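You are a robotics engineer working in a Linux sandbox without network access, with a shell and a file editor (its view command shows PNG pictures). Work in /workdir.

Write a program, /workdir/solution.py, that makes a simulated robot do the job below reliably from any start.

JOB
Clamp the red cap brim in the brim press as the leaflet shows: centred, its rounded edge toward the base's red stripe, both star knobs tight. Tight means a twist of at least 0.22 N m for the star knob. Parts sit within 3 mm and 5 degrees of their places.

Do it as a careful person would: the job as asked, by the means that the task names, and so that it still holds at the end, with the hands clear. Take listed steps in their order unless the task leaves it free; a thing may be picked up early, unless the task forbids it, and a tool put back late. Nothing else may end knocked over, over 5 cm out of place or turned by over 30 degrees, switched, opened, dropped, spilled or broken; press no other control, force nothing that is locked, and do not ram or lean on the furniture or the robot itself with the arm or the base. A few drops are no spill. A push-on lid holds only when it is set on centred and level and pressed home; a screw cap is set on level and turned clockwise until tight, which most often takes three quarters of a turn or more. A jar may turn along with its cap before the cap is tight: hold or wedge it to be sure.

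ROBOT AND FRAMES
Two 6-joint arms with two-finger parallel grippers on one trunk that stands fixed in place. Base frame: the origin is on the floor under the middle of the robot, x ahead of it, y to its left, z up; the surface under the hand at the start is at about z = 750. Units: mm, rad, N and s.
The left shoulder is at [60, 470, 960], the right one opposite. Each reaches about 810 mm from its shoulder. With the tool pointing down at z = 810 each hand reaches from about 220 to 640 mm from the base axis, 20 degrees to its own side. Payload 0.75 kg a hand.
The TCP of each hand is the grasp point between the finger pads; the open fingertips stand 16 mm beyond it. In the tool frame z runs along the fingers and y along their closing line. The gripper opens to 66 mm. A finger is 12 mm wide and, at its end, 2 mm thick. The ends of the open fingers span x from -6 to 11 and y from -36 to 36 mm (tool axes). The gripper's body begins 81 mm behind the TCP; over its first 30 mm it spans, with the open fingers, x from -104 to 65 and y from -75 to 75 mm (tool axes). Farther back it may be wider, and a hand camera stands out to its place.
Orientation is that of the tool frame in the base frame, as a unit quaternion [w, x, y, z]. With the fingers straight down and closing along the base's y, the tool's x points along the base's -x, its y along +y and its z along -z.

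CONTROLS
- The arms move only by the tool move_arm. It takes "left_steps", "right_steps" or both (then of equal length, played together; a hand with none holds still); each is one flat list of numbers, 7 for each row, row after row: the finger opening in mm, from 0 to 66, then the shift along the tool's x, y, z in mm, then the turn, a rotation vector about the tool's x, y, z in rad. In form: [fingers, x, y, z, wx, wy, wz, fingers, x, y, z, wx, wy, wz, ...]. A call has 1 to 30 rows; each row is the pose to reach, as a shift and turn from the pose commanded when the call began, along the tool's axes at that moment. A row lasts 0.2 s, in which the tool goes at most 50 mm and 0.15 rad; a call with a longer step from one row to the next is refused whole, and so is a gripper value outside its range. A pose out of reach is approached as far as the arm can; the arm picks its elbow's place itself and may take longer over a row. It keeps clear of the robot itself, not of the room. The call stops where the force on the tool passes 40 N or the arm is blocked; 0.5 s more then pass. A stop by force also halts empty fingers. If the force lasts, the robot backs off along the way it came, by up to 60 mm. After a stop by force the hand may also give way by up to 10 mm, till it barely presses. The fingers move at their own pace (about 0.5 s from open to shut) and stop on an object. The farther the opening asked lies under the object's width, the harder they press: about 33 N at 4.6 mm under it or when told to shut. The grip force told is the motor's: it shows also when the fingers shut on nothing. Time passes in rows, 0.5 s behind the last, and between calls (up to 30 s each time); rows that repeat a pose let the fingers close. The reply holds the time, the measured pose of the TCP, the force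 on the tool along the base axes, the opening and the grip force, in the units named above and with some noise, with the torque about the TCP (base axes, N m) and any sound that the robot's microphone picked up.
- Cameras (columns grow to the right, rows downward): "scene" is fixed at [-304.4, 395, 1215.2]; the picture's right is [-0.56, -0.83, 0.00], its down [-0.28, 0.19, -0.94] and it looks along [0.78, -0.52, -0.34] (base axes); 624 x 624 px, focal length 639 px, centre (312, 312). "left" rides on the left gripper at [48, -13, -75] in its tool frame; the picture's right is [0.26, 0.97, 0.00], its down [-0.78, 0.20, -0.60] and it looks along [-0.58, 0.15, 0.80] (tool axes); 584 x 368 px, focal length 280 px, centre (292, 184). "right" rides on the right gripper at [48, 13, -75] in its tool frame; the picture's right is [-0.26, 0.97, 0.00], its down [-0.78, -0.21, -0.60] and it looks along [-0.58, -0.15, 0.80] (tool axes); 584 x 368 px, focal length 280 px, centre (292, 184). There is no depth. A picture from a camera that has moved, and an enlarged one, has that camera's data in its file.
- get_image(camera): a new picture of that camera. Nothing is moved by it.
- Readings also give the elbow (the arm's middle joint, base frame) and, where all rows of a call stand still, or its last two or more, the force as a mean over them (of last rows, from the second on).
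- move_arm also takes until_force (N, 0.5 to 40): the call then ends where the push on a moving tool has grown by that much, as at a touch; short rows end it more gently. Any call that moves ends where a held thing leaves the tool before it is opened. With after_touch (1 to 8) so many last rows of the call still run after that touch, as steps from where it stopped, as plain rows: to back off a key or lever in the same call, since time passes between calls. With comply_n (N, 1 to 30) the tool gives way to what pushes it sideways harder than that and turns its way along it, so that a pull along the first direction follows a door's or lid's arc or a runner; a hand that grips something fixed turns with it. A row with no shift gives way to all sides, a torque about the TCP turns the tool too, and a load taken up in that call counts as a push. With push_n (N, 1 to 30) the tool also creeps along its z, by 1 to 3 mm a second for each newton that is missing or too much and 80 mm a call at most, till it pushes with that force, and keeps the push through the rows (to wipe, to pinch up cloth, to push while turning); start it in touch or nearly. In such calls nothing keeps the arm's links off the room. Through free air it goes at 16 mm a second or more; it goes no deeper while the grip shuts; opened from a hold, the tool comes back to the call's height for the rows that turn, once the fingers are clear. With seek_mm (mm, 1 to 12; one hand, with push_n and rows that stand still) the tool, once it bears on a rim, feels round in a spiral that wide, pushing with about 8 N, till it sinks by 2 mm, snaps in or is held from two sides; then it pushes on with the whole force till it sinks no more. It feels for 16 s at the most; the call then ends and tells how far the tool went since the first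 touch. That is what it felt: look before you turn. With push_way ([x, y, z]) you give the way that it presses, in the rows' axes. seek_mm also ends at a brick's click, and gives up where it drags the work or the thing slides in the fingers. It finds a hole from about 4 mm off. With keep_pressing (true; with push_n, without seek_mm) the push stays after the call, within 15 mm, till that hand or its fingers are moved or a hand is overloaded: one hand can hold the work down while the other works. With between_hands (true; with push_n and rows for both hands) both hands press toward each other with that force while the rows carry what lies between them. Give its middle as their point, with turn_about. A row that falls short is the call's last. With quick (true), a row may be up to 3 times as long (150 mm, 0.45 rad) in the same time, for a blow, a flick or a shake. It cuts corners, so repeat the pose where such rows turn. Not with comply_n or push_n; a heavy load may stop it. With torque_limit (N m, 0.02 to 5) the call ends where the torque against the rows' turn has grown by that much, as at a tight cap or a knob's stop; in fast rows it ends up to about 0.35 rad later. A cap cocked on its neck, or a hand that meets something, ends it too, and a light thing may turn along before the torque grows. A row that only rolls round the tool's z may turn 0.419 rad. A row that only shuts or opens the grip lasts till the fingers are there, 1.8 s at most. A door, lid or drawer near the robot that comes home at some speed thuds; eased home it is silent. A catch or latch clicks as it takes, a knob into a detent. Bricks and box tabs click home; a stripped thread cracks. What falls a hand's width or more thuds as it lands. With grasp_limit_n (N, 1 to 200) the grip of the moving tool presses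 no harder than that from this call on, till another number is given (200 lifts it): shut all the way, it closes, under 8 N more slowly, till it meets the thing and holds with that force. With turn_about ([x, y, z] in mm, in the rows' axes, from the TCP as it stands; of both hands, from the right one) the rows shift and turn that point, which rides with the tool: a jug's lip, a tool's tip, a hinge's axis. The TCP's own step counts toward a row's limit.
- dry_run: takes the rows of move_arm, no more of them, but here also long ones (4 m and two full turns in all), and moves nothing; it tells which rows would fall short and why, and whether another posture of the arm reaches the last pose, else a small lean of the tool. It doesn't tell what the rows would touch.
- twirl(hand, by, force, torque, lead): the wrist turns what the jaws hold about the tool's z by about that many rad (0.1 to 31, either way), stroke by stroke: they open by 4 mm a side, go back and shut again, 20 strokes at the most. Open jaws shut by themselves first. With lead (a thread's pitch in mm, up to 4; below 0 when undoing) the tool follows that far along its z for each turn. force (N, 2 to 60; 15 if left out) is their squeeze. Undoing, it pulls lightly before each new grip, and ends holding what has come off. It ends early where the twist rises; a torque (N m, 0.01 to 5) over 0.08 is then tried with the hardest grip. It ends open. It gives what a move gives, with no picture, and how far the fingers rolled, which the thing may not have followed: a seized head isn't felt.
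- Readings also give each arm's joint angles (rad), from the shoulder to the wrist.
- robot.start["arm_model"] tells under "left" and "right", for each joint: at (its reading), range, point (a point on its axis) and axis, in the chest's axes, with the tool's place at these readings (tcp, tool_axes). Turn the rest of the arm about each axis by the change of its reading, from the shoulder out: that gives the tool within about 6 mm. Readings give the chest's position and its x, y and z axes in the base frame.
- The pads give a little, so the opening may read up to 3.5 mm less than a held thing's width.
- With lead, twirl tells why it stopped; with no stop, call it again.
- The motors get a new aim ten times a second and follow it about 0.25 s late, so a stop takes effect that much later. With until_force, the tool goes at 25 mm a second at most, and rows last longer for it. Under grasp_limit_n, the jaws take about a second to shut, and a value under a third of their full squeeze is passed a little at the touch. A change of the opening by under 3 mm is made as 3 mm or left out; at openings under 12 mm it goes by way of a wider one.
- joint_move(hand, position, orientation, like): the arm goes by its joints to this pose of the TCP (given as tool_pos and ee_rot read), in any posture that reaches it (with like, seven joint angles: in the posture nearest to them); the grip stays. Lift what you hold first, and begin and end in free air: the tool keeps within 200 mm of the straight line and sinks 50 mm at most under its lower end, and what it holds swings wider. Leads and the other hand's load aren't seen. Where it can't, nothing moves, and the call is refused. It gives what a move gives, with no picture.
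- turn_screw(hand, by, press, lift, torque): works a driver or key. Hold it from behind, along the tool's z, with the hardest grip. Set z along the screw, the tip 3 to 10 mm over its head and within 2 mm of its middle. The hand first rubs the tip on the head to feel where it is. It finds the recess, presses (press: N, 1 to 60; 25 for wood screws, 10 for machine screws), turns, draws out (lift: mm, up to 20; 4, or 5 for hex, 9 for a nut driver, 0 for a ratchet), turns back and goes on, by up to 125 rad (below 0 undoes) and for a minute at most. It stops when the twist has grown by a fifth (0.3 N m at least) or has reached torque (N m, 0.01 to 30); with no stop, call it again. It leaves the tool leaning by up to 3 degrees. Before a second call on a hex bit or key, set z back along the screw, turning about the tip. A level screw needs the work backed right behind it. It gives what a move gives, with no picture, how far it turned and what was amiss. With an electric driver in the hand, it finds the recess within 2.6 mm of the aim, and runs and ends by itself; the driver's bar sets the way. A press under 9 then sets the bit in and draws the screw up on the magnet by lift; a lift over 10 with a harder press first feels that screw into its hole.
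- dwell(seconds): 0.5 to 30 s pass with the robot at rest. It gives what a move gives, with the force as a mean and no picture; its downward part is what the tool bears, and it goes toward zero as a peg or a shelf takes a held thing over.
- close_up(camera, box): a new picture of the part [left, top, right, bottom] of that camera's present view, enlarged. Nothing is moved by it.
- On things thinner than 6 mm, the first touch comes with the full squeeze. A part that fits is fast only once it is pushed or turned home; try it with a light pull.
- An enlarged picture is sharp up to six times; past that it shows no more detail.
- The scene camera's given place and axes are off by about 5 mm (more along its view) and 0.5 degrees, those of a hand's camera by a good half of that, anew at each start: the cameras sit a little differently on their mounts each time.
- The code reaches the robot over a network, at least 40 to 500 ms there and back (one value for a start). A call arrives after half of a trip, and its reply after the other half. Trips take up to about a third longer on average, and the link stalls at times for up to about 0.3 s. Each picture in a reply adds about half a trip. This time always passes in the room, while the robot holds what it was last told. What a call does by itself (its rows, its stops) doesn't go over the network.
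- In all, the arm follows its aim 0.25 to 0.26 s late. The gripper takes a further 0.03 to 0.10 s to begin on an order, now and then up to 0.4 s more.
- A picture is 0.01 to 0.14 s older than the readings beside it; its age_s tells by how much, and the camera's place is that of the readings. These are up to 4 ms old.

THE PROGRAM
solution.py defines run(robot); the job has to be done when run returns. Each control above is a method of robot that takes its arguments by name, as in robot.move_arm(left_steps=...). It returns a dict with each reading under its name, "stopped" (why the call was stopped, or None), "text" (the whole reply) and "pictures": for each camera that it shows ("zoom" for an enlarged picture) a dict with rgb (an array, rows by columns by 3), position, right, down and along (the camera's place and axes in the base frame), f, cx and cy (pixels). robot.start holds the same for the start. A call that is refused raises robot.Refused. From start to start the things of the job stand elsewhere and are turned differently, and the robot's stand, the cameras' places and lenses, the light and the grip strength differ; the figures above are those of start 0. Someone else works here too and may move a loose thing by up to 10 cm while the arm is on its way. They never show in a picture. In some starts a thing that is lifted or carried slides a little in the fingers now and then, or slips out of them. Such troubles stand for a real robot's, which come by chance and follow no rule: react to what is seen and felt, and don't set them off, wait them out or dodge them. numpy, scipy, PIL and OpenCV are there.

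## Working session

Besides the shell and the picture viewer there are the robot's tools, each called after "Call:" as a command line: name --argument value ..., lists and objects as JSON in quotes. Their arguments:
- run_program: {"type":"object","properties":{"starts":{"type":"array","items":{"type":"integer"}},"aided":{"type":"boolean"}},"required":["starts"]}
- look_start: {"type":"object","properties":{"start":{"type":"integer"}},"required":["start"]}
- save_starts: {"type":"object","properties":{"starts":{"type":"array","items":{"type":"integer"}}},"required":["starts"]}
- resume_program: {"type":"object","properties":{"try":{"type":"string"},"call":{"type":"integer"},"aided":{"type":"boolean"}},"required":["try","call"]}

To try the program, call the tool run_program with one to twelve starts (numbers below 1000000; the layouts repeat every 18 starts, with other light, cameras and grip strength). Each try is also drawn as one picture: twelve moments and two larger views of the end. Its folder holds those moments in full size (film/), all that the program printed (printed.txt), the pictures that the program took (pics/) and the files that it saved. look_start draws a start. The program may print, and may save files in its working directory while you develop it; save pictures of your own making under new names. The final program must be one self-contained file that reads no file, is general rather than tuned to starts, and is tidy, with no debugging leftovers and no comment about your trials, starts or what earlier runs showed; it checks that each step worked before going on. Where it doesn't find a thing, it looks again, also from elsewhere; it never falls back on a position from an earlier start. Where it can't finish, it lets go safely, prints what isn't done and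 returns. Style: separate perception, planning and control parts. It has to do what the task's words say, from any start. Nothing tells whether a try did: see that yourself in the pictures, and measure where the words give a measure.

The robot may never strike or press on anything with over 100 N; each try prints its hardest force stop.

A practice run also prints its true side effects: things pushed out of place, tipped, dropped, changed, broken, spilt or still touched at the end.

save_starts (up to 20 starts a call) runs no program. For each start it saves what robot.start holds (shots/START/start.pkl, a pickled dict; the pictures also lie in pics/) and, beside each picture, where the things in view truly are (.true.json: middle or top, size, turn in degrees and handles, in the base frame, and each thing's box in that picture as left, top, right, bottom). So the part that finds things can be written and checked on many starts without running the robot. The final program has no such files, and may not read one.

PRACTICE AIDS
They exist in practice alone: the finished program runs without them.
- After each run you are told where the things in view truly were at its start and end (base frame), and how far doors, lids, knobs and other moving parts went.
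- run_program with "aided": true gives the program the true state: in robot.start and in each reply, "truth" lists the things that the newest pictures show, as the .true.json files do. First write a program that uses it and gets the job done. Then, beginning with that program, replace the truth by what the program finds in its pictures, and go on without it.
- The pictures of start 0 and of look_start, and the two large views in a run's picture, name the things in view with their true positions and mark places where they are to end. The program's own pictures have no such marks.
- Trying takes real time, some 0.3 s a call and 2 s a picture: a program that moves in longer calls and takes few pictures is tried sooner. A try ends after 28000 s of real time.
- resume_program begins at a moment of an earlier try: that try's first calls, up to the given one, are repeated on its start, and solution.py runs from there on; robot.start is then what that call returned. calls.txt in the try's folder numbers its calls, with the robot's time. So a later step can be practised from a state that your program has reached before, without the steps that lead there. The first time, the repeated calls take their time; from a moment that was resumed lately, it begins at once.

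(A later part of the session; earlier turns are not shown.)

```bash
cd /workdir && cat src/65_skills.py
```

```text
# ======================================================================================
# Control: skills
# ======================================================================================

class Worker:
    """Looks about, takes up, sets down, drags and screws. One arm works, the other is parked."""

    PARKS = {hand: shift(300, y, TABLE + 360) @ tool_down(0) for hand, y in zip(HANDS, (440, -440))}
    STROKE = (-1.8, 2.2)       # the wrist's roll at the start and at the end of a stroke
    SEARCH = ((130, 0), (130, 0.05), (250, 0.05), (250, 0.1), (700, 0.18))   # radius, concession on the score
    TIGHT = 0.32               # N m beyond the friction of an idle stroke

    def __init__(self, robot):
        self.world = World(robot.start)
        self.link = Link(robot, self.world)
        self.eyes = Eyes(self.link, self.world)
        self.arms = self.link.arms
        self.reaches = {hand: Reach(self.world, hand) for hand in HANDS}
        self.blanks = {hand: self.eyes.view_of(hand, robot.start["pictures"][hand], robot.start) for hand in HANDS}
        self.busy = None

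    def terrain(self, without=None):
        return Terrain(self.world, self.eyes.known, self.eyes.edge, without)

    # ---- getting about

    def begin(self):
        for hand, arm in self.arms.items():
            arm.jump(self.world.joints_for(hand, self.PARKS[hand]))

    def park(self):
        if self.busy:
            self.travel(self.busy, self.PARKS[self.busy])
            self.busy = None

    def travel(self, hand, goal):
        """Go up, across and down to a tool pose in free air."""
        if self.busy != hand:
            self.park()
        self.busy, arm = hand, self.arms[hand]
        if not arm.in_step:
            arm.jump(arm.aim)
        near = finger_points(max(arm.opening, arm.reading("opening")))
        if arm.held:
            near = np.vstack([near, carry(arm.held.local, arm.held.kind.surface[0][::2])])
        arm.follow(self.reaches[hand].route(goal, self.terrain(), near))
        if norm(offset(arm.tool, goal)[:3]) > 15:
            arm.lose_step()
            raise Trouble(f"the {hand} arm fell short of its goal")

    def slide(self, hand, *goals, speed=12.0):
        """Go straight through these tool poses."""
        ends = (self.arms[hand].tool,) + goals
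        self.arms[hand].follow(np.vstack([self.reaches[hand].line(*pair) for pair in zip(ends, goals)]), speed)

    def rise(self, hand, height):
        self.slide(hand, *self.reaches[hand].raised(self.arms[hand].tool, np.linspace(0, height, 3))[1:], speed=20)

    def back_off(self, opening):
        """After trouble: free the fingers from what they touch but should not hold, and get clear."""
        if not self.busy:
            return
        arm = self.arms[self.busy]
        arm.in_step = False
        if not arm.held and arm.opening < opening:
            arm.relax()
            arm.open(opening)
        if arm.tool[2, 3] < TABLE + 170:
            self.rise(self.busy, min(TABLE + 190 - arm.tool[2, 3], 90))

    # ---- looking

    def tour(self, hand, points, need, count, close=False):
        """Pictures from several sides that cover these points according to need."""
        tools = self.reaches[hand].viewpoints(self.blanks[hand], points, need, count, self.terrain() if close else None)
        self.arms[hand].opening, views = WIDE_OPEN, []
        while tools:
            steps = np.abs(self.world.joints_for(hand, np.array(tools)) - self.arms[hand].q).max(1)
            self.travel(hand, tools.pop(steps.argmin()))
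            views.append(self.eyes.look(hand))
        return views

    def free_hands(self, point):
        """The hands that hold nothing, the handier one for this point first."""
        return sorted((hand for hand in HANDS if not self.arms[hand].held),
                      key=lambda hand: norm(self.reaches[hand].shoulder - point) - 60 * (hand == self.busy))

    def glance(self, hand, thing):
        """Take a picture from where the hand is. Gives whether the thing is in view; if so, it has to fit."""
        found = self.eyes.digest(self.eyes.look(hand), thing).get(thing)
        if found and not found.good:
            raise Lost(thing)
        return bool(found)

    def look_at(self, thing, count):
        """Measure a thing from several sides. Gives whether most pictures show it."""
        points = carry(self.world.pose(thing), thing.kind.surface[0][::8])
        views = self.tour(self.free_hands(points.mean(0))[0], points, np.ones(len(points)), count, close=True)
        fits = [self.eyes.digest(view, thing).get(thing) for view in views]
        return 2 * sum(found.good for found in fits if found) >= count

    def search(self, kind, around, stages, without=None, guesses=(), views=()):
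        """Find a thing, first near a point, then farther out. Gives its pose and the views.

        Each stage looks where the pictures so far show least, then closely at the best doubtful candidate.
        """
        eyes, views, examined = self.eyes, list(views), []

        def look(hand, points, need, count, close):
            for view in self.tour(hand, points, need, count, close):
                eyes.digest(view, without=without)
                views.append(view)

        for radius, concession in stages:
            (x0, y0), (x1, y1) = area = area_round(around, radius)
            points = np.mgrid[x0:x1:14j, y0:y1:14j, TABLE + 20:TABLE + 21].reshape(3, -1).T
            for hand in self.free_hands(around)[:1 + (radius > 300)]:
                look(hand, points, 0.1 ** eyes.coverage(views, points), 3, radius < 300)
            for again in (True, False):
                found = eyes.candidates(kind, views, area, 1, without, [*guesses, *examined])
                fresh = [T for _, T in found if all(norm((T - other)[:3, 3]) > 30 for other in examined)]
                for score, T in found[:1]:
                    unmoved = without is not None and norm(kind.middle_at(T) - around) < 6
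                    checked = not fresh or T is not fresh[0]
                    if score > kind.sure_score - max(concession * checked, 0.15 * unmoved):
                        return T, views
                if not (again and fresh):
                    break
                examined.append(fresh[0])
                points = carry(fresh[0], kind.surface[0][::8])
                look(self.free_hands(points[0])[0], points, np.ones(len(points)), 2, True)
        raise Trouble(f"the {kind.name} is nowhere to be seen")

    def find(self, kind, views):
        """Search for a thing that these views did not show for sure. Gives them with the new ones."""
        T, more = self.search(kind, self.eyes.home(kind), self.SEARCH[2:], views=views)
        self.world.add(kind, *found_at(kind, T))
        self.review(more[len(views):])
        return more

    def refind(self, thing, guesses):
        """Search for a thing round the place where it was last; what sits on it is then measured anew."""
        world = self.world
        around = thing.kind.middle_at(world.pose(thing)) if thing.lost_at is None else thing.lost_at
        T, views = self.search(thing.kind, around, self.SEARCH, thing, guesses)
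        world.put(thing, None, *found_at(thing.kind, T))
        thing.lost_at = around
        for part in world.things:
            if part.parent is thing:
                world.put(part, thing, *part.prior)
        self.review(views)

    def review(self, views):
        for view in views:
            self.eyes.digest(view)
        self.eyes.chart(views)

    # ---- taking up and setting down

    def approach(self, hand, thing, local, opening, distance):
        """Bring the open fingers round a thing, with two looks on the way."""
        arm, world = self.arms[hand], self.world
        goal = world.pose(thing) @ local
        way = (self.reaches[hand].backed(goal, distance, self.terrain(thing), finger_points(opening)) - goal)[:3, 3]
        arm.opening = opening
        self.travel(hand, shift(*way) @ goal)
        for shares, slack in (((0.85, 0.45), 8), ((0.3, 0), 4.5)):
            world.loosen(thing, spread_of(thing.kind, thing.local, 0.7, 0.1, 0.002, 0.005))
            self.glance(hand, thing)
            goals = [shift(*share * way) @ world.pose(thing) @ local for share in shares]
            self.slide(hand, *goals)
            if (miss := norm(offset(arm.tool, goals[-1])[:3])) > slack:
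                raise Trouble(f"the fingers came to rest {miss:.0f} mm from their place at the {thing.kind.name}")

    def grip(self, hand, kind):
        arm = self.arms[hand]
        arm.shut(kind.grip.force)
        if abs(arm.reading("opening") + 1.5 - kind.grip.width) > 4.5:
            raise Trouble(f"the fingers closed to {arm.reading('opening'):.0f} mm at the {kind.name}")

    def take(self, thing, hand, local):
        """Grip a thing with the tool at this pose in its axes, and lift it clear."""
        self.approach(hand, thing, local, thing.kind.grip.opening, 90)
        T = inv(self.arms[hand].tool) @ self.world.pose(thing)
        self.grip(hand, thing.kind)
        T = gripped(thing.kind, T)
        self.world.put(thing, hand, T, slip_spread(thing.kind, T, 0.8, 0.6))
        self.rise(hand, 50)
        self.check_hold(thing)

    def feel(self, thing):
        """Whether a thing is still in the fingers; if not, it is taken to lie below them."""
        if thing.parent in HANDS and self.arms[thing.parent].reading("opening") < thing.kind.grip.width / 2 - 3:
            T = thing.kind.resting(0, 0, *self.arms[thing.parent].tool[:2, 3], TABLE)
            self.world.put(thing, None, T, spread_of(thing.kind, T, 1, 1, 0.01, 0.01))
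        return thing.parent in HANDS

    def check_hold(self, thing):
        """Feel that the thing is still held and see how it lies in the fingers. Gives what the picture shows."""
        if not self.feel(thing):
            raise Lost(thing)
        view, before, trials = self.eyes.look(thing.parent), self.world.cov, []
        for slip in (0.3, 1.5, 4.5, 10):
            self.world.cov = before.copy()
            self.world.loosen(thing, slip_spread(thing.kind, thing.local, slip, 0.15 + slip / 10))
            found = self.eyes.measure(view, thing)
            trials.append((found.merit - slip / 50, slip, self.world.cov))
            if found.match - slip / 60 > 0.85:
                break
        self.world.cov = max(trials)[2]
        return self.eyes.digest(view)

    def tool_over(self, seat, thing, height):
        """The tool pose that puts the held thing so high over a seat."""
        return shift(z=height) @ self.world.pose(seat.parent) @ seat.local @ inv(thing.local)

    def way_off(self, seat, thing):
        """How far a thing lies from a seat, along the room's axes."""
        return (self.world.pose(thing) - self.world.pose(seat.parent) @ seat.local)[:3, 3]

    def aim(self, thing, seat):
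        """Look at the held thing and at the press under it."""
        seen = self.check_hold(thing)
        if seat.parent:
            press = [seen[part] for part in seen if part.kind in RIGID and seat.parent in (part, part.parent)]
            if sum(found.points for found in press) > 100 and all(found.match < 0.9 * found.enough for found in press):
                raise Lost(seat.parent)
            if thing not in seen or not seen[thing].good:
                raise Trouble(f"the {thing.kind.name} is not seen in the fingers")

    def line_up(self, thing, seat):
        """Bring the held thing to rest just over a stud's tip, anew until it is seen to be in line."""
        arm, lead = self.arms[thing.parent], np.zeros(2)
        for _ in range(4):
            goals = [self.tool_over(seat, thing, seat.entry + height) for height in (19, 5)]
            self.slide(arm.hand, *shift(*lead) @ goals, speed=8)
            lead += 0.7 * (goals[-1] - arm.tool)[:2, 3]
            self.check_hold(thing)
            if norm(self.way_off(seat, thing)[:2]) < 0.9:
                return

    def enter(self, thing, seat):
        """Lower the held thing into a seat. Gives whether it went in."""
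        hand, arm = thing.parent, self.arms[thing.parent]
        inside = max(seat.entry - 9, seat.drop - 2)
        if seat.on_stud:
            self.line_up(thing, seat)
            depth = self.way_off(seat, thing)[2] - (seat.entry - 9 if thing.kind is WASHER else inside)
            arm.carry_on(self.reaches[hand].line(arm.tool, shift(z=-depth) @ arm.tool), 8)
        else:
            self.slide(hand, *(self.tool_over(seat, thing, height) for height in (seat.entry + 14, inside)), speed=8)
        if not seat.parent:
            return True
        self.world.loosen(seat.parent, spread_of(BASE, seat.parent.local, 0.6, 0.01, 1e-4, 0.005))
        if thing.kind is KNOB:
            return self.start_thread(thing, seat)
        caught = max((seat.entry + inside) / 2 + 1, 2.5)
        if self.way_off(seat, thing)[2] > caught:
            return False
        found = self.check_hold(thing).get(thing)
        tilt = np.arccos(min(abs(self.world.pose(thing)[2, 2]), 1))
        if (found and not found.good) or tilt > (0.25 if thing.kind.small else 0.06):
            return False
        if inside > seat.drop + 3 and self.way_off(seat, thing)[2] < caught:
            self.slide(hand, self.tool_over(seat, thing, seat.drop))
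            caught = seat.drop + 4.5
        return self.way_off(seat, thing)[2] < caught and norm(self.way_off(seat, thing)[:2]) < 7

    def set_down(self, thing, seat):
        """Lower the held thing into a seat; where it catches, lift it, look, and try close beside."""
        hand = thing.parent
        self.travel(hand, self.tool_over(seat, thing, seat.entry + 25))
        holds = []
        for probe in seat.probes():
            self.aim(thing, seat)
            holds.append(thing.local)
            slip = offset(holds[0], holds[-1])
            if thing.kind is WASHER and (norm(slip[:3]) > 3 or norm(slip[3:5]) > 0.3):
                raise Trouble("the washer has shifted in the fingers")
            if self.enter(thing, probe):
                return
            self.rise(hand, 25 + seat.entry - self.way_off(seat, thing)[2])
        raise Trouble(f"the {thing.kind.name} catches on its way down")

    def let_go(self, thing, seat):
        """Open the fingers, rise, and see that the thing has stayed. A stud leaves it little play."""
        hand, world = thing.parent, self.world
        local = inv(world.pose(seat.parent)) @ world.pose(thing)
        if thing.kind is not KNOB:
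            local[2, 3] = seat.local[2, 3]
        if seat.on_stud:
            local[:2, 3] = seat.local[:2, 3]
        self.arms[hand].open(min(thing.kind.grip.width + 16, WIDE_OPEN))
        play = 0.5 if seat.on_stud else 1.5
        world.put(thing, seat.parent, local, spread_of(thing.kind, local, play, 1.5, 0.04, 0.03))
        self.rise(hand, 45)
        with suppress(Lost):
            if self.glance(hand, thing):
                return
        if not self.look_at(thing, 2):
            raise Lost(thing)

    def centre(self, hand, local, seat, aside):
        """Close the fingers round a thing that lies so far aside in its seat, and so slide it toward the middle."""
        thing, arm, world = seat.thing, self.arms[hand], self.world
        place = inv(world.pose(seat.parent)) @ world.pose(thing) @ shift(y=-np.clip(aside, -2, 2))
        self.approach(hand, seat.parent, place @ local, thing.kind.grip.opening, 90)
        goal = world.pose(seat.parent) @ place @ local
        for _ in range(3):
            if abs(offset(goal, arm.tool)[1]) > 0.6:
                self.rise(hand, 30)
                self.slide(hand, goal, speed=8)
        self.grip(hand, thing.kind)
        arm.open(thing.kind.grip.opening)
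        world.put(thing, seat.parent, place, spread_of(thing.kind, place, 0.7, 0.5, 0.01, 0.01))
        self.rise(hand, 45)

    def drop_off(self, hand):
        """As a last resort, lower what the hand holds until it touches, and let go."""
        arm = self.arms[hand]
        goal = shift(z=TABLE + 15 - arm.tool[2, 3]) @ arm.tool
        with suppress(Trouble):
            path = self.reaches[hand].line(arm.tool, goal)
            arm.float_through(path, until_force=12)
        thing = arm.held
        self.world.put(thing, None, *found_at(thing.kind, self.world.pose(thing)))
        arm.open(WIDE_OPEN)
        self.rise(hand, 90)

    def roll_over(self, thing, hand, local, opening, tipped):
        """Take a mould that has fallen over, set it on an edge past its balance, and let it tip."""
        arm, world = self.arms[hand], self.world
        self.approach(hand, thing, local, opening, 90)
        T = inv(arm.tool) @ world.pose(thing)
        arm.shut(thing.kind.grip.force)
        world.put(thing, hand, T, slip_spread(thing.kind, T, 0.8, 0.6))
        self.rise(hand, 50)
        self.travel(hand, shift(z=25) @ tipped @ inv(T))
        self.slide(hand, tipped @ inv(T))
        world.put(thing, None, *found_at(thing.kind, tipped))
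        arm.open(opening)
        self.slide(hand, shift(*-30 * unit(arm.tool[:2, 2]), 5) @ arm.tool, speed=30)
        self.rise(hand, 80)
        self.refind(thing, [])

    # ---- sliding things over the table

    def draw_clear(self, thing, hand, local, step):
        """Pinch a thing that is hemmed in, and slide it out by this step."""
        arm, world = self.arms[hand], self.world
        self.approach(hand, thing, local, thing.kind.grip.opening, 90)
        arm.shut(thing.kind.grip.force)
        self.slide(hand, shift(*step, 3) @ arm.tool)
        world.put(thing, None, *found_at(thing.kind, shift(*step) @ world.pose(thing)))
        arm.open(thing.kind.grip.opening)
        self.rise(hand, 80)
        self.refind(thing, [thing.local])

    def haul(self, hand, step):
        """Pull the tool along against a load. The command leads by as much as the arm gives, mostly at the waist."""
        arm, reach, start = self.arms[hand], self.reaches[hand], self.arms[hand].tool
        swing = unit(np.cross(Z, start[:3, 3] - reach.shoulder))[:2]
        lead, gone, count = BasePlanner.LEAD * (swing @ unit(step)) * swing, np.zeros(2), np.ceil(norm(step) / 20)
        for share in np.minimum(np.arange(1, count + 4) / count, 1):
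            goal = gone + lead + (share * step - gone) * (1 if share < 1 else 0.6)   # the base creeps on at the end
            arm.pull_to(reach.checked(self.world.joints_for(hand, shift(*goal) @ start)))
            gone = (arm.tool - start)[:2, 3]
            if (step - gone) @ unit(step) < 6 or arm.reading("opening") < 3 or not arm.in_step:
                break
            lead = (goal - gone) / max(norm(goal - gone) / (2.5 * BasePlanner.LEAD), 1)
        arm.relax()

    def drag(self, base, hand, local, stud, step):
        """Draw the base along by a stud, then find where it has got to."""
        arm, world = self.arms[hand], self.world
        self.approach(hand, base, local, BasePlanner.OPENING, 120)
        arm.shut(200)
        start, state = arm.tool, state_of(world.pose(base))[None]
        try:
            self.haul(hand, step)
        finally:
            for _ in range(20):
                state = BasePlanner.drawn(state, stud, (arm.tool - start)[None, :2, 3] / 20)
            T = shift(*state[0, :2], TABLE) @ turn_z(state[0, 2])
            world.put(base, None, T, spread_of(BASE, T, 10, 0.2, 0.001, 0.1))
        arm.open(BasePlanner.OPENING)
        self.rise(hand, 80)
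        self.refind(base, [base.local])

    # ---- the knobs

    def stroke(self, hand, seat, press=0.0):
        """Turn the tool clockwise about a stud, to the end of a stroke. Gives whether the twist rose before."""
        arm = self.arms[hand]
        axis = shift(*(self.world.pose(seat.parent) @ seat.local)[:3, 3])
        angle = self.STROKE[1] - arm.q[5]
        turns = turn_z(-np.linspace(0, angle, 2 + int(abs(angle) / 0.14)))
        tools = shift(z=-press) @ axis @ turns @ inv(axis) @ arm.tool
        path = self.reaches[hand].checked(self.world.joints_for(hand, tools))
        arm.float_through(path[:1])
        try:
            arm.float_through(path[1:], torque_limit=0.12)
        except Stopped:
            arm.float_through(arm.q[None])
            return True
        return False

    def start_thread(self, knob, seat):
        """Give the knob its first turn on the stud's tip. Gives whether it then stands a light pull."""
        hand, arm = knob.parent, self.arms[knob.parent]
        roll = arm.q[5]
        if self.stroke(hand, seat, press=6):
            arm.roll(roll - 1 - arm.q[5], 0.14)
            raise Trouble("the star knob binds on its stud")
        start = arm.tool
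        for height in (9, 14):
            self.slide(hand, shift(z=height) @ start, speed=8)
            if (arm.tool - start)[2, 3] < height - 5.5:
                arm.relax()
                return True
        return False

    def draw_tight(self, hand, idle):
        """Turn on in small steps until the twist is well beyond that of an idle stroke."""
        arm = self.arms[hand]
        while arm.aim[5] < arm.model.high[5] - 0.15:
            arm.roll(0.05, 0.03)
            if arm.twist > idle + self.TIGHT:
                return True
        return False

    def knob_hold(self, hand, knob):
        """The strain, and the tool's pose in the knob's axes, of an upright hold at the start of a stroke."""
        holds = turn_z(np.arange(6) * WHOLE / 6) @ shift(z=KNOB.grip.station + 6) @ tool_down(0)
        tools = self.world.pose(knob) @ holds
        best = np.argmin(np.nan_to_num(np.abs(self.world.joints_for(hand, tools)[:, 5] - self.STROKE[0]), nan=9))
        return self.reaches[hand].strain(tools[best]), holds[best]

    def stand_on_stud(self, knob, seat, turned):
        """The knob is on its thread, so only its height and turn are in doubt; the base may have crept."""
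        local = inv(self.world.pose(seat.parent)) @ self.world.pose(knob)
        local = shift(*seat.local[:2, 3], local[2, 3] - PITCH * turned / WHOLE) @ turn_z(heading(local[:3, 0]) - turned)
        self.world.put(knob, seat.parent, local, spread_of(KNOB, local, 0.3, 0.7, 0.002, 0.25))
        self.world.loosen(seat.parent, spread_of(BASE, seat.parent.local, 1.5, 0.01, 1e-4, 0.012))

    def tighten(self, seat):
        """Screw the knob on this seat down, stroke by stroke, and draw it tight."""
        knob, world = seat.thing, self.world
        self.stand_on_stud(knob, seat, 0)
        hand = min(HANDS, key=lambda hand: self.knob_hold(hand, knob)[0] - 0.3 * (hand == self.busy))
        arm, idle = self.arms[hand], [0.14]
        self.approach(hand, knob, self.knob_hold(hand, knob)[1], KNOB.grip.opening, 60)
        for _ in range(16):
            self.grip(hand, KNOB)
            start = arm.q[5]
            if self.stroke(hand, seat):
                tight = self.draw_tight(hand, np.median(idle))
            else:
                tight, idle = False, idle + [arm.twist]
            self.stand_on_stud(knob, seat, arm.q[5] - start)
            arm.open(KNOB.grip.opening)
            if tight:
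                self.rise(hand, 45)
                if self.way_off(seat, knob)[2] > 3.5:
                    raise Trouble("the star knob is stiff before it is down")
                return True
            arm.roll(self.STROKE[0] - arm.q[5], 0.4)
            self.eyes.digest(self.eyes.look(hand), knob)
            goal = world.pose(knob) @ self.knob_hold(hand, knob)[1]
            if not arm.in_step:
                arm.jump(arm.aim)
            arm.roll(world.joints_for(hand, goal)[5] - arm.q[5], 0.4)
            if norm(offset(arm.tool, goal)[:3]) > 2:
                self.slide(hand, goal)
        raise Trouble("the star knob turns without getting tight")


def gripped(kind, T):
    """The pose in the tool of a thing at T once the fingers have centred it."""
    station = carry(T, np.array([[0, 0, kind.grip.station]]))[0]
    if kind.grip.spins == 2:
        turn = rot(np.cross(T[:3, 1], Y * np.sign(T[1, 1])))
    else:
        turn = rot(np.cross(T[:3, 2], unit(T[:3, 2] * (1, 0, 1))))
    return shift(*station * (1, 0, 1)) @ pose(turn, np.zeros(3)) @ shift(*-station) @ T


def slip_spread(kind, T, along, across):
    """The covariance of twist of a held thing that may have slid so far along and across the pads."""
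    about = adjoint(inv(T) @ shift(*carry(T, np.array([[0, 0, kind.grip.station]]))[0]))
    pivot = 0.015 + along / (22 if kind is WASHER else 33)
    spread = about @ np.diag(np.square([along, across, along, across / 40, pivot, across / 40])) @ about.T
    spread[5, 5] += ({KNOB: 0.4, BRIM: 0.08}.get(kind, 0) * across) ** 2
    return spread
```

```bash
cd /workdir && cat src/70_job.py src/25_kinds.py
```

```text
# ======================================================================================
# The job
# ======================================================================================

class Job:
    """The leaflet's steps."""

    def __init__(self, robot):
        self.worker = Worker(robot)
        self.world, self.eyes = self.worker.world, self.worker.eyes
        studs = (STUD_X, -STUD_X)
        bar = PLATE_TOP + SLEEVE_LENGTH + BAR_TOP - BAR_BOTTOM
        self.seats = ([Seat(LOWER, shift(z=PLATE_TOP), 4.5), Seat(BRIM, shift(z=28.9), 3)]
                      + [Seat(SLEEVE, shift(x, 0, PLATE_TOP), STUD_TOP - PLATE_TOP, 3) for x in studs]
                      + [Seat(UPPER, shift(z=bar - BAR_TOP), STUD_TOP - PLATE_TOP - SLEEVE_LENGTH, 2)]
                      + [Seat(WASHER, shift(x, 0, bar), STUD_TOP - bar, 4) for x in studs]
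                      + [Seat(KNOB, shift(x, 0, bar + WASHER_THICKNESS), 8, 6) for x in studs])
        self.base_placed_at = None

    @property
    def base(self):
        return self.world.all(BASE)[0]

    def seats_for(self, kind):
        return [seat for seat in self.seats if seat.kind is kind]

    def errand(self, thing, seat):
        return Errand(self.world, self.worker.reaches, self.worker.terrain(thing), thing, seat)

    # ---- trouble

    def attempt(self, step, subject, tries):
        """Repeat a step until it reports success, setting things right after each trouble."""
        troubles = [None]
        for _ in range(tries):
            try:
                if troubles[-1]:
                    self.recover(troubles[-1], subject)
                if step():
                    return
                troubles.append(None)
            except Trouble as trouble:
                print(f"Trouble: {trouble}.")
                troubles.append(trouble)
                if not isinstance(trouble, Lost) and list(map(str, troubles[-3:])) == [str(trouble)] * 3:
                    break
        raise Trouble(f"the {subject.kind.name} would not go to its place")

    def recover(self, trouble, thing):
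        """Get the hand clear, and see where the thing is now."""
        worker = self.worker
        lost = thing.parent in HANDS and not worker.feel(thing)
        worker.back_off(thing.kind.grip.opening if thing.kind.grip else BasePlanner.OPENING)
        if isinstance(trouble, Lost):
            thing, lost = trouble.thing, True
        if lost or (thing.parent not in HANDS and not worker.look_at(thing, 2)):
            ways = {KNOB: shift(z=[1, 7]), WASHER: [shift(), *turn_z(np.arange(6)) @ shift(z=7) @ turn_x(0.55)]}
            seats = [self.base.local @ seat.local @ way for seat in self.seats_for(thing.kind)
                     for way in ways.get(thing.kind, [shift()])]
            last = self.world.pose(thing)
            worker.refind(thing, [last] + seats)
            if norm(thing.kind.middle_at(thing.local) - thing.kind.middle_at(last)) < 3:   # only hard to see
                thing.plainness = max(thing.plainness - 0.25, 0.5)

    # ---- checks

    def offset(self, thing, seat):
        """The twist from a seat to a thing."""
        twists = offset(self.base.local @ seat.local, self.world.pose(thing) @ thing.kind.twins)
        return twists[norm(twists[:, 3:]).argmin()]

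    def miss(self, thing, seat):
        """How far a thing lies from its seat, as a share of what is put up with."""
        miss = self.offset(thing, seat)
        turn = norm(miss[3:]) / 0.07 if thing.kind.grip.spins < 3 else norm(miss[3:5]) / 0.25
        across, up = (4, {KNOB: 12, SLEEVE: 8}.get(thing.kind, 4)) if seat.on_stud else (2.5, 2.5)
        return max(norm(miss[:2]) / across, miss[2] / up, -miss[2] / 5, turn)

    def sits(self, thing, seat, share=1.0):
        """Whether a thing sits in its seat; the brim and doubtful cases are measured from two more sides."""
        miss = self.miss(thing, seat)
        if miss < 3 and (thing.kind is BRIM or miss > 0.8 * share):
            if thing.kind is BRIM and miss < 1.5:   # on the mould, it can only have slid and turned
                local = seat.local @ nudge(self.offset(thing, seat) * (1, 1, 0, 0, 0, 1))
                self.world.put(thing, self.base, local, spread_of(BRIM, local, 1.5, 0.3, 0.01, 0.02))
            else:
                self.world.loosen(thing, spread_of(thing.kind, thing.local, 1.5, 1.5, 0.02, 0.02))
            if not self.worker.look_at(thing, 2):
                raise Lost(thing)
            miss = self.miss(thing, seat)
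        return miss < share

    def check_brim(self, slack):
        """The brim lies loose: centre it if it has crept sideways, and uncover it if it has to be laid anew."""
        brim, upper, washer = (self.seats_for(kind)[0] for kind in (BRIM, UPPER, WASHER))
        brim.done, rounds = upper.done, itertools.count()

        def step():
            brim.done = self.sits(brim.thing, brim, 1.1 if upper.done else 0.9) or washer.done
            along, aside = self.offset(brim.thing, brim)[:2]
            if next(rounds) > 2 or not slack < abs(aside) < 8 or abs(along) > 8:
                return True
            if grasp := self.errand(brim.thing, brim).grasp():
                self.worker.centre(*grasp, brim, aside)
            return not grasp

        try:
            self.attempt(step, brim.thing, 6)
        except Trouble:
            self.worker.back_off(WIDE_OPEN)
        if not brim.done and upper.done:
            upper.done = False
            self.attempt(lambda: self.move(upper.thing, upper, [], aside=True), upper.thing, 4)

    # ---- the steps

    def survey(self):
        """Look over the table, then over the boards and what lies round them, then for what is still missing."""
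        worker, eyes = self.worker, self.eyes
        worker.begin()
        views = [eyes.look("scene")]
        points = np.mgrid[170:760:25, -480:500:25, TABLE + 10:TABLE + 11].reshape(3, -1).T

        def near(x, y, along, across):
            return np.exp(-((points[:, 0] - x) / along) ** 2 - ((points[:, 1] - y) / across) ** 2)

        for width in (260, 500):
            for hand, y in zip(HANDS, (200, -200)):
                views += worker.tour(hand, points, near(430, y, width, width), 4)
            if eyes.find_landmarks(views):
                break
        else:
            raise Trouble("the two boards are nowhere to be seen")
        boards, between = [eyes.home(BRIM), eyes.home(KNOB)], eyes.home(BASE)
        for hand in reversed(HANDS):
            own = min(boards, key=lambda place: norm(place - worker.reaches[hand].shoulder))
            views += worker.tour(hand, points, 2 * near(*own[:2], 190, 130) + near(*between[:2], 190, 100), 4)
        eyes.find_all(views)
        for kind in (BASE, LOWER, BRIM, UPPER, SLEEVE, WASHER, KNOB):
            while self.world.missing(kind):
                views = worker.find(kind, views)
        for seat in self.seats:
            seat.parent = self.base
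            seat.thing = self.world.all(seat.kind)[self.seats_for(seat.kind).index(seat)]

    def place_base(self):
        """Slide the base to where upright tools reach its studs."""
        worker, base, fees = self.worker, self.base, iter(1.5 * 1.25 ** np.arange(12))

        def step():
            drag = BasePlanner(self.world, worker.reaches, worker.terrain(base), self.seats).next_drag(base, next(fees))
            return drag is None or worker.drag(base, *drag)

        self.attempt(step, base, 12)
        self.base_placed_at = base.local

    def move(self, thing, seat, shunned, aside=False):
        """Take a thing up and set it down, in its seat or on the way there."""
        worker = self.worker
        if thing.parent not in HANDS:
            errand = self.errand(thing, seat)
            if not (grasp := errand.grasp(shunned)):
                if thing.kind in RIGID and self.world.pose(thing)[2, 2] < 0.9:
                    worker.roll_over(thing, *errand.rollover())
                else:
                    worker.draw_clear(thing, *errand.pinch())
                return False
            shunned.append(self.world.pose(thing) @ grasp[1])
            worker.take(thing, *grasp)
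        place = self.errand(thing, seat).destination(aside)
        worker.set_down(thing, place)
        worker.let_go(thing, place)
        return True

    def fill(self, seat):
        """Bring a thing to its seat and see that it sits there."""
        thing, shunned, held = seat.thing, [], []

        def step():
            held.append(thing.parent in HANDS)
            if seat.kind is LOWER and norm(offset(self.base_placed_at, self.base.local)[:3]) > 20:
                if held[-1]:
                    self.move(thing, seat, shunned, aside=True)
                self.place_base()
                return False
            share = 0.7 if thing.kind is BRIM and len(held) < 4 else 1
            if not held[-1] and self.sits(thing, seat, share):
                return True
            self.move(thing, seat, shunned, aside=held[-1] and (thing.kind is WASHER or any(held[-2:-1])))
            return self.sits(thing, seat, share)

        self.attempt(step, thing, 14)
        if thing.parent is not seat.parent:
            local = inv(self.base.local) @ self.world.pose(thing)
            self.world.put(thing, self.base, local, spread_of(thing.kind, local, 1, 1, 0.02, 0.02))

    def screw_on(self, seat):
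        self.fill(seat)
        if seat is self.seats[-1]:
            self.check_brim(1.3)
        self.attempt(lambda: self.worker.tighten(seat) if self.miss(seat.thing, seat) < 2 else self.fill(seat),
                     seat.thing, 7)

    def inspect(self):
        """Look the finished press over; a step counts as done only if its thing still sits."""
        for seat in self.seats:
            self.world.loosen(seat.thing, spread_of(seat.kind, seat.thing.local, 1, 0.5, 0.01, 0.01))
        self.worker.look_at(self.base, 3)
        for seat in self.seats:
            seat.done = self.miss(seat.thing, seat) < 1.2

    def work(self):
        self.survey()
        self.place_base()
        for _ in range(2 * len(self.seats)):
            seat = next((seat for seat in self.seats if not seat.done), None)
            if seat is None:
                self.check_brim(2.2)
                return self.inspect()
            if seat.kind is KNOB:
                self.screw_on(seat)
            else:
                self.fill(seat)
            seat.done = True
            if seat in (self.seats_for(SLEEVE)[-1], self.seats_for(UPPER)[0]):
                self.check_brim(1.3)

    def leave(self):
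        """Put down what is still held and take the hands away."""
        worker = self.worker
        for seat in self.seats:
            with suppress(Trouble):
                if seat.thing and worker.feel(seat.thing):
                    self.move(seat.thing, seat, [], aside=True)
            with suppress(Trouble):
                if seat.thing and worker.feel(seat.thing):
                    worker.drop_off(seat.thing.parent)
        for _ in range(2):
            with suppress(Trouble):
                worker.back_off(WIDE_OPEN)
            with suppress(Trouble):
                worker.park()


def run(robot):
    job = Job(robot)
    try:
        job.work()
    except (Trouble, ValueError, IndexError) as trouble:
        print(f"Giving up: {trouble}.")
    job.leave()
    undone = [seat.kind.name for seat in job.seats if not seat.done]
    print("Not done: " + ", ".join(undone) + "." if undone else "The brim is clamped.")

WHOLE, HALF, QUARTER = 2 * np.pi, np.pi, np.pi / 2
WIDE_OPEN = 66.0


@dataclass(eq=False)
class Grip:
    """How a kind of thing is held: across its y, at a station on its z, the tool tilted about its y."""
    width: float
    opening: float                       # of the fingers on their way to it
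    force: float
    station: float
    depths: dict                         # how far beyond the TCP the station may lie: what that costs
    most_tilt: int                       # degrees
    spins: int                           # the turns about its z that make no difference
    reversible: bool = False             # upside down makes no difference either
    weight: float = 0.0
    bother: float = 3.0                  # what it costs to put it down and take it up again

    @cached_property
    def holds(self):
        """The tool's poses in the thing's axes, and the cost of each."""
        tilts = np.radians(np.arange(-self.most_tilt, self.most_tilt + 1, 7.5))
        yaw, tilt, depth = (a.ravel() for a in np.meshgrid((0, HALF)[:1 + self.spins % 2], tilts, list(self.depths)))
        poses = shift(z=self.station) @ tool_down(yaw, tilt) @ shift(-3.0 * (depth > 8), 0, -depth)
        return poses, np.array([self.depths[value] for value in depth])


def everywhere(points):
    return np.ones(len(points), bool)


@dataclass(eq=False)
class Kind:
    """What is known of a kind of thing before it is seen."""
    name: str
    mesh: Mesh
    coats: tuple                         # (materials, the points of the surface that show them)
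    rests: tuple = ((0.0, WHOLE),)       # (roll about x, the turn after which it looks the same)
    lifts: tuple = (0.0,)                # heights above a board at which holders offer it
    round: bool = False                  # turns freely about its own z
    plain: object = everywhere           # tells where the mesh's edges show plainly in pictures
    leans: bool = False                  # may lie aslant over the edge of a board
    holders: tuple = ()                  # (half x, half y, top, x, y) of the posts that stand on it
    sure_score: float = 0.66             # with which a candidate is believed at once
    grip: Grip = None

    @cached_property
    def colours(self):
        return tuple(name for colours, _ in self.coats for name in colours)

    @property
    def small(self):
        return self.mesh.radius < 50

    @cached_property
    def surface(self):
        return self.mesh.scatter(400)

    @cached_property
    def cloud(self):
        """Points about 2 mm apart on the thing and its holders."""
        meshes = [self.mesh] + [Mesh(block(a, b, 0, top, x, y)) for a, b, top, x, y in self.holders]
        return np.vstack([mesh.scatter(int(mesh.areas.sum() / 3))[0] for mesh in meshes])

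    @cached_property
    def twins(self):
        """The motions after which the thing is as good as before."""
        spins = turn_z(np.arange(self.grip.spins) * WHOLE / self.grip.spins)
        flip = shift(z=2 * self.mesh.middle[2]) @ turn_x(HALF)
        return np.vstack([spins, flip @ spins]) if self.grip.reversible else spins

    def middle_at(self, T):
        return carry(T, self.mesh.middle[None])[..., 0, :]

    def resting(self, roll, yaw, x, y, floor):
        """The pose with the middle over (x, y) and the lowest point at the height `floor`."""
        rolled = turn_x(roll) @ shift(*-self.mesh.middle)
        return shift(x, y, floor - carry(rolled, self.mesh.vertices)[:, 2].min()) @ turn_z(yaw) @ rolled


def all_over(*colours):
    return ((colours, everywhere),)


def plain_on_base(points):
    """The stripe outshines the plate's edge beside it, and the rails' tops outshine their feet."""
    x, y, z = points.T
    return (y > -41) & ((np.abs(x) > 90) | (np.abs(y) > 30) | (z > PLATE_TOP + 4))


BASE = Kind("press base", base_mesh(),
            ((("steel", "black"), lambda p: (p[:, 1] > -30) & (p[:, 2] < PLATE_TOP + 0.05)),
             (("stripe",), lambda p: (np.abs(p[:, 1] + 36) < 3) & (p[:, 2] > PLATE_TOP + 0.05))),
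            plain=plain_on_base, sure_score=0.5)
BRIM_BOARD = Kind("brim board", Mesh(block(130, 85, 0, BOARD_TOP)), all_over("board", "mould", "brim"),
                  ((0, HALF),), holders=((18, 45, 50, 55, 0),))
CLAMP_BOARD = Kind("clamp board", Mesh(block(145, 85, 0, BOARD_TOP)), all_over("board", "mould"), ((0, HALF),),
                   holders=tuple((3, 3, 23, x, y) for x in (-20, 70) for y in (5, 60)))
LEAFLET = Kind("leaflet", Mesh(stack((0, -210, 210, -96, -94), (265, -210, 210, 37, 39))), all_over("white"))
LOWER = Kind("lower mould", lower_mould_mesh(), all_over("mould"), ((0, HALF), (QUARTER, WHOLE), (HALF, HALF)),
             leans=True, grip=Grip(46, WIDE_OPEN, 200, 34, {0: 0}, 45, 2, weight=1.6, bother=5))
UPPER = Kind("upper mould", upper_mould_mesh(), all_over("mould"), ((0, HALF), (QUARTER, WHOLE), (HALF, HALF)),
             plain=lambda p: (np.abs(p[:, 0]) > 77) | (np.abs(p[:, 2] - BAR_BOTTOM) > 0.6),
             leans=True, grip=Grip(40, 60, 200, 36, {9: 0}, 37.5, 2, weight=1.2, bother=9))
BRIM = Kind("brim", brim_mesh(), all_over("brim"), ((0, WHOLE), (HALF, WHOLE)), lifts=(0, 11), leans=True,
            grip=Grip(58, WIDE_OPEN, 5, 36.5, {9: 0}, 45, 1, bother=7))
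SLEEVE = Kind("sleeve", Mesh(hollow=[tube(10, 4.4, SLEEVE_LENGTH, 0.5, 1)]), all_over("white", "zinc"),
              ((0, 0), (QUARTER, HALF)), round=True, grip=Grip(20, 40, 200, 44, {5: 0, 11: 0.5}, 135, 24, True))
WASHER = Kind("washer", Mesh(hollow=[tube(12, 4.35, WASHER_THICKNESS, 0.5, 0.5)]), all_over("white", "zinc"),
              ((0, 0), (0.55, WHOLE)), lifts=(0, 10), round=True, leans=True, sure_score=0.6,
              grip=Grip(24, 42, 200, 1.5, {12: 0, 15: 2}, 45, 24, True, bother=7))
KNOB = Kind("star knob", knob_mesh(),
            ((("black", "steel"), lambda p: p[:, 2] > 9.6), (("brass",), lambda p: p[:, 2] < 9.4)),
            ((0, WHOLE / 6), (1.0, WHOLE), (QUARTER, WHOLE), (HALF, WHOLE / 6)),
            grip=Grip(35, 56, 200, 18, {6: 0, 11: 0.7, 15: 2}, 180, 24, bother=2))
RIGID = (BASE, LOWER, UPPER)             # the long parts, which move as one once they are put together
FINGERS = {side: Kind("finger", finger_mesh(side, FINGER_TIP), all_over("black"), plain=lambda p: p[:, 2] > -28)
           for side in (1, -1)}
FINGER_HULLS = {side: finger_mesh(side, FINGER_TIP + FINGER_ROOT, 0.7) for side in (1, -1)}
STAND = Mesh(block(300, 650, STAND_TOP - 40, STAND_TOP, x=STAND_FRONT - 310))
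GRIPPER_BODY = Mesh(stack((-81, -104, 65, -75, 75), (-200, -60, 40, -75, 75)))
```

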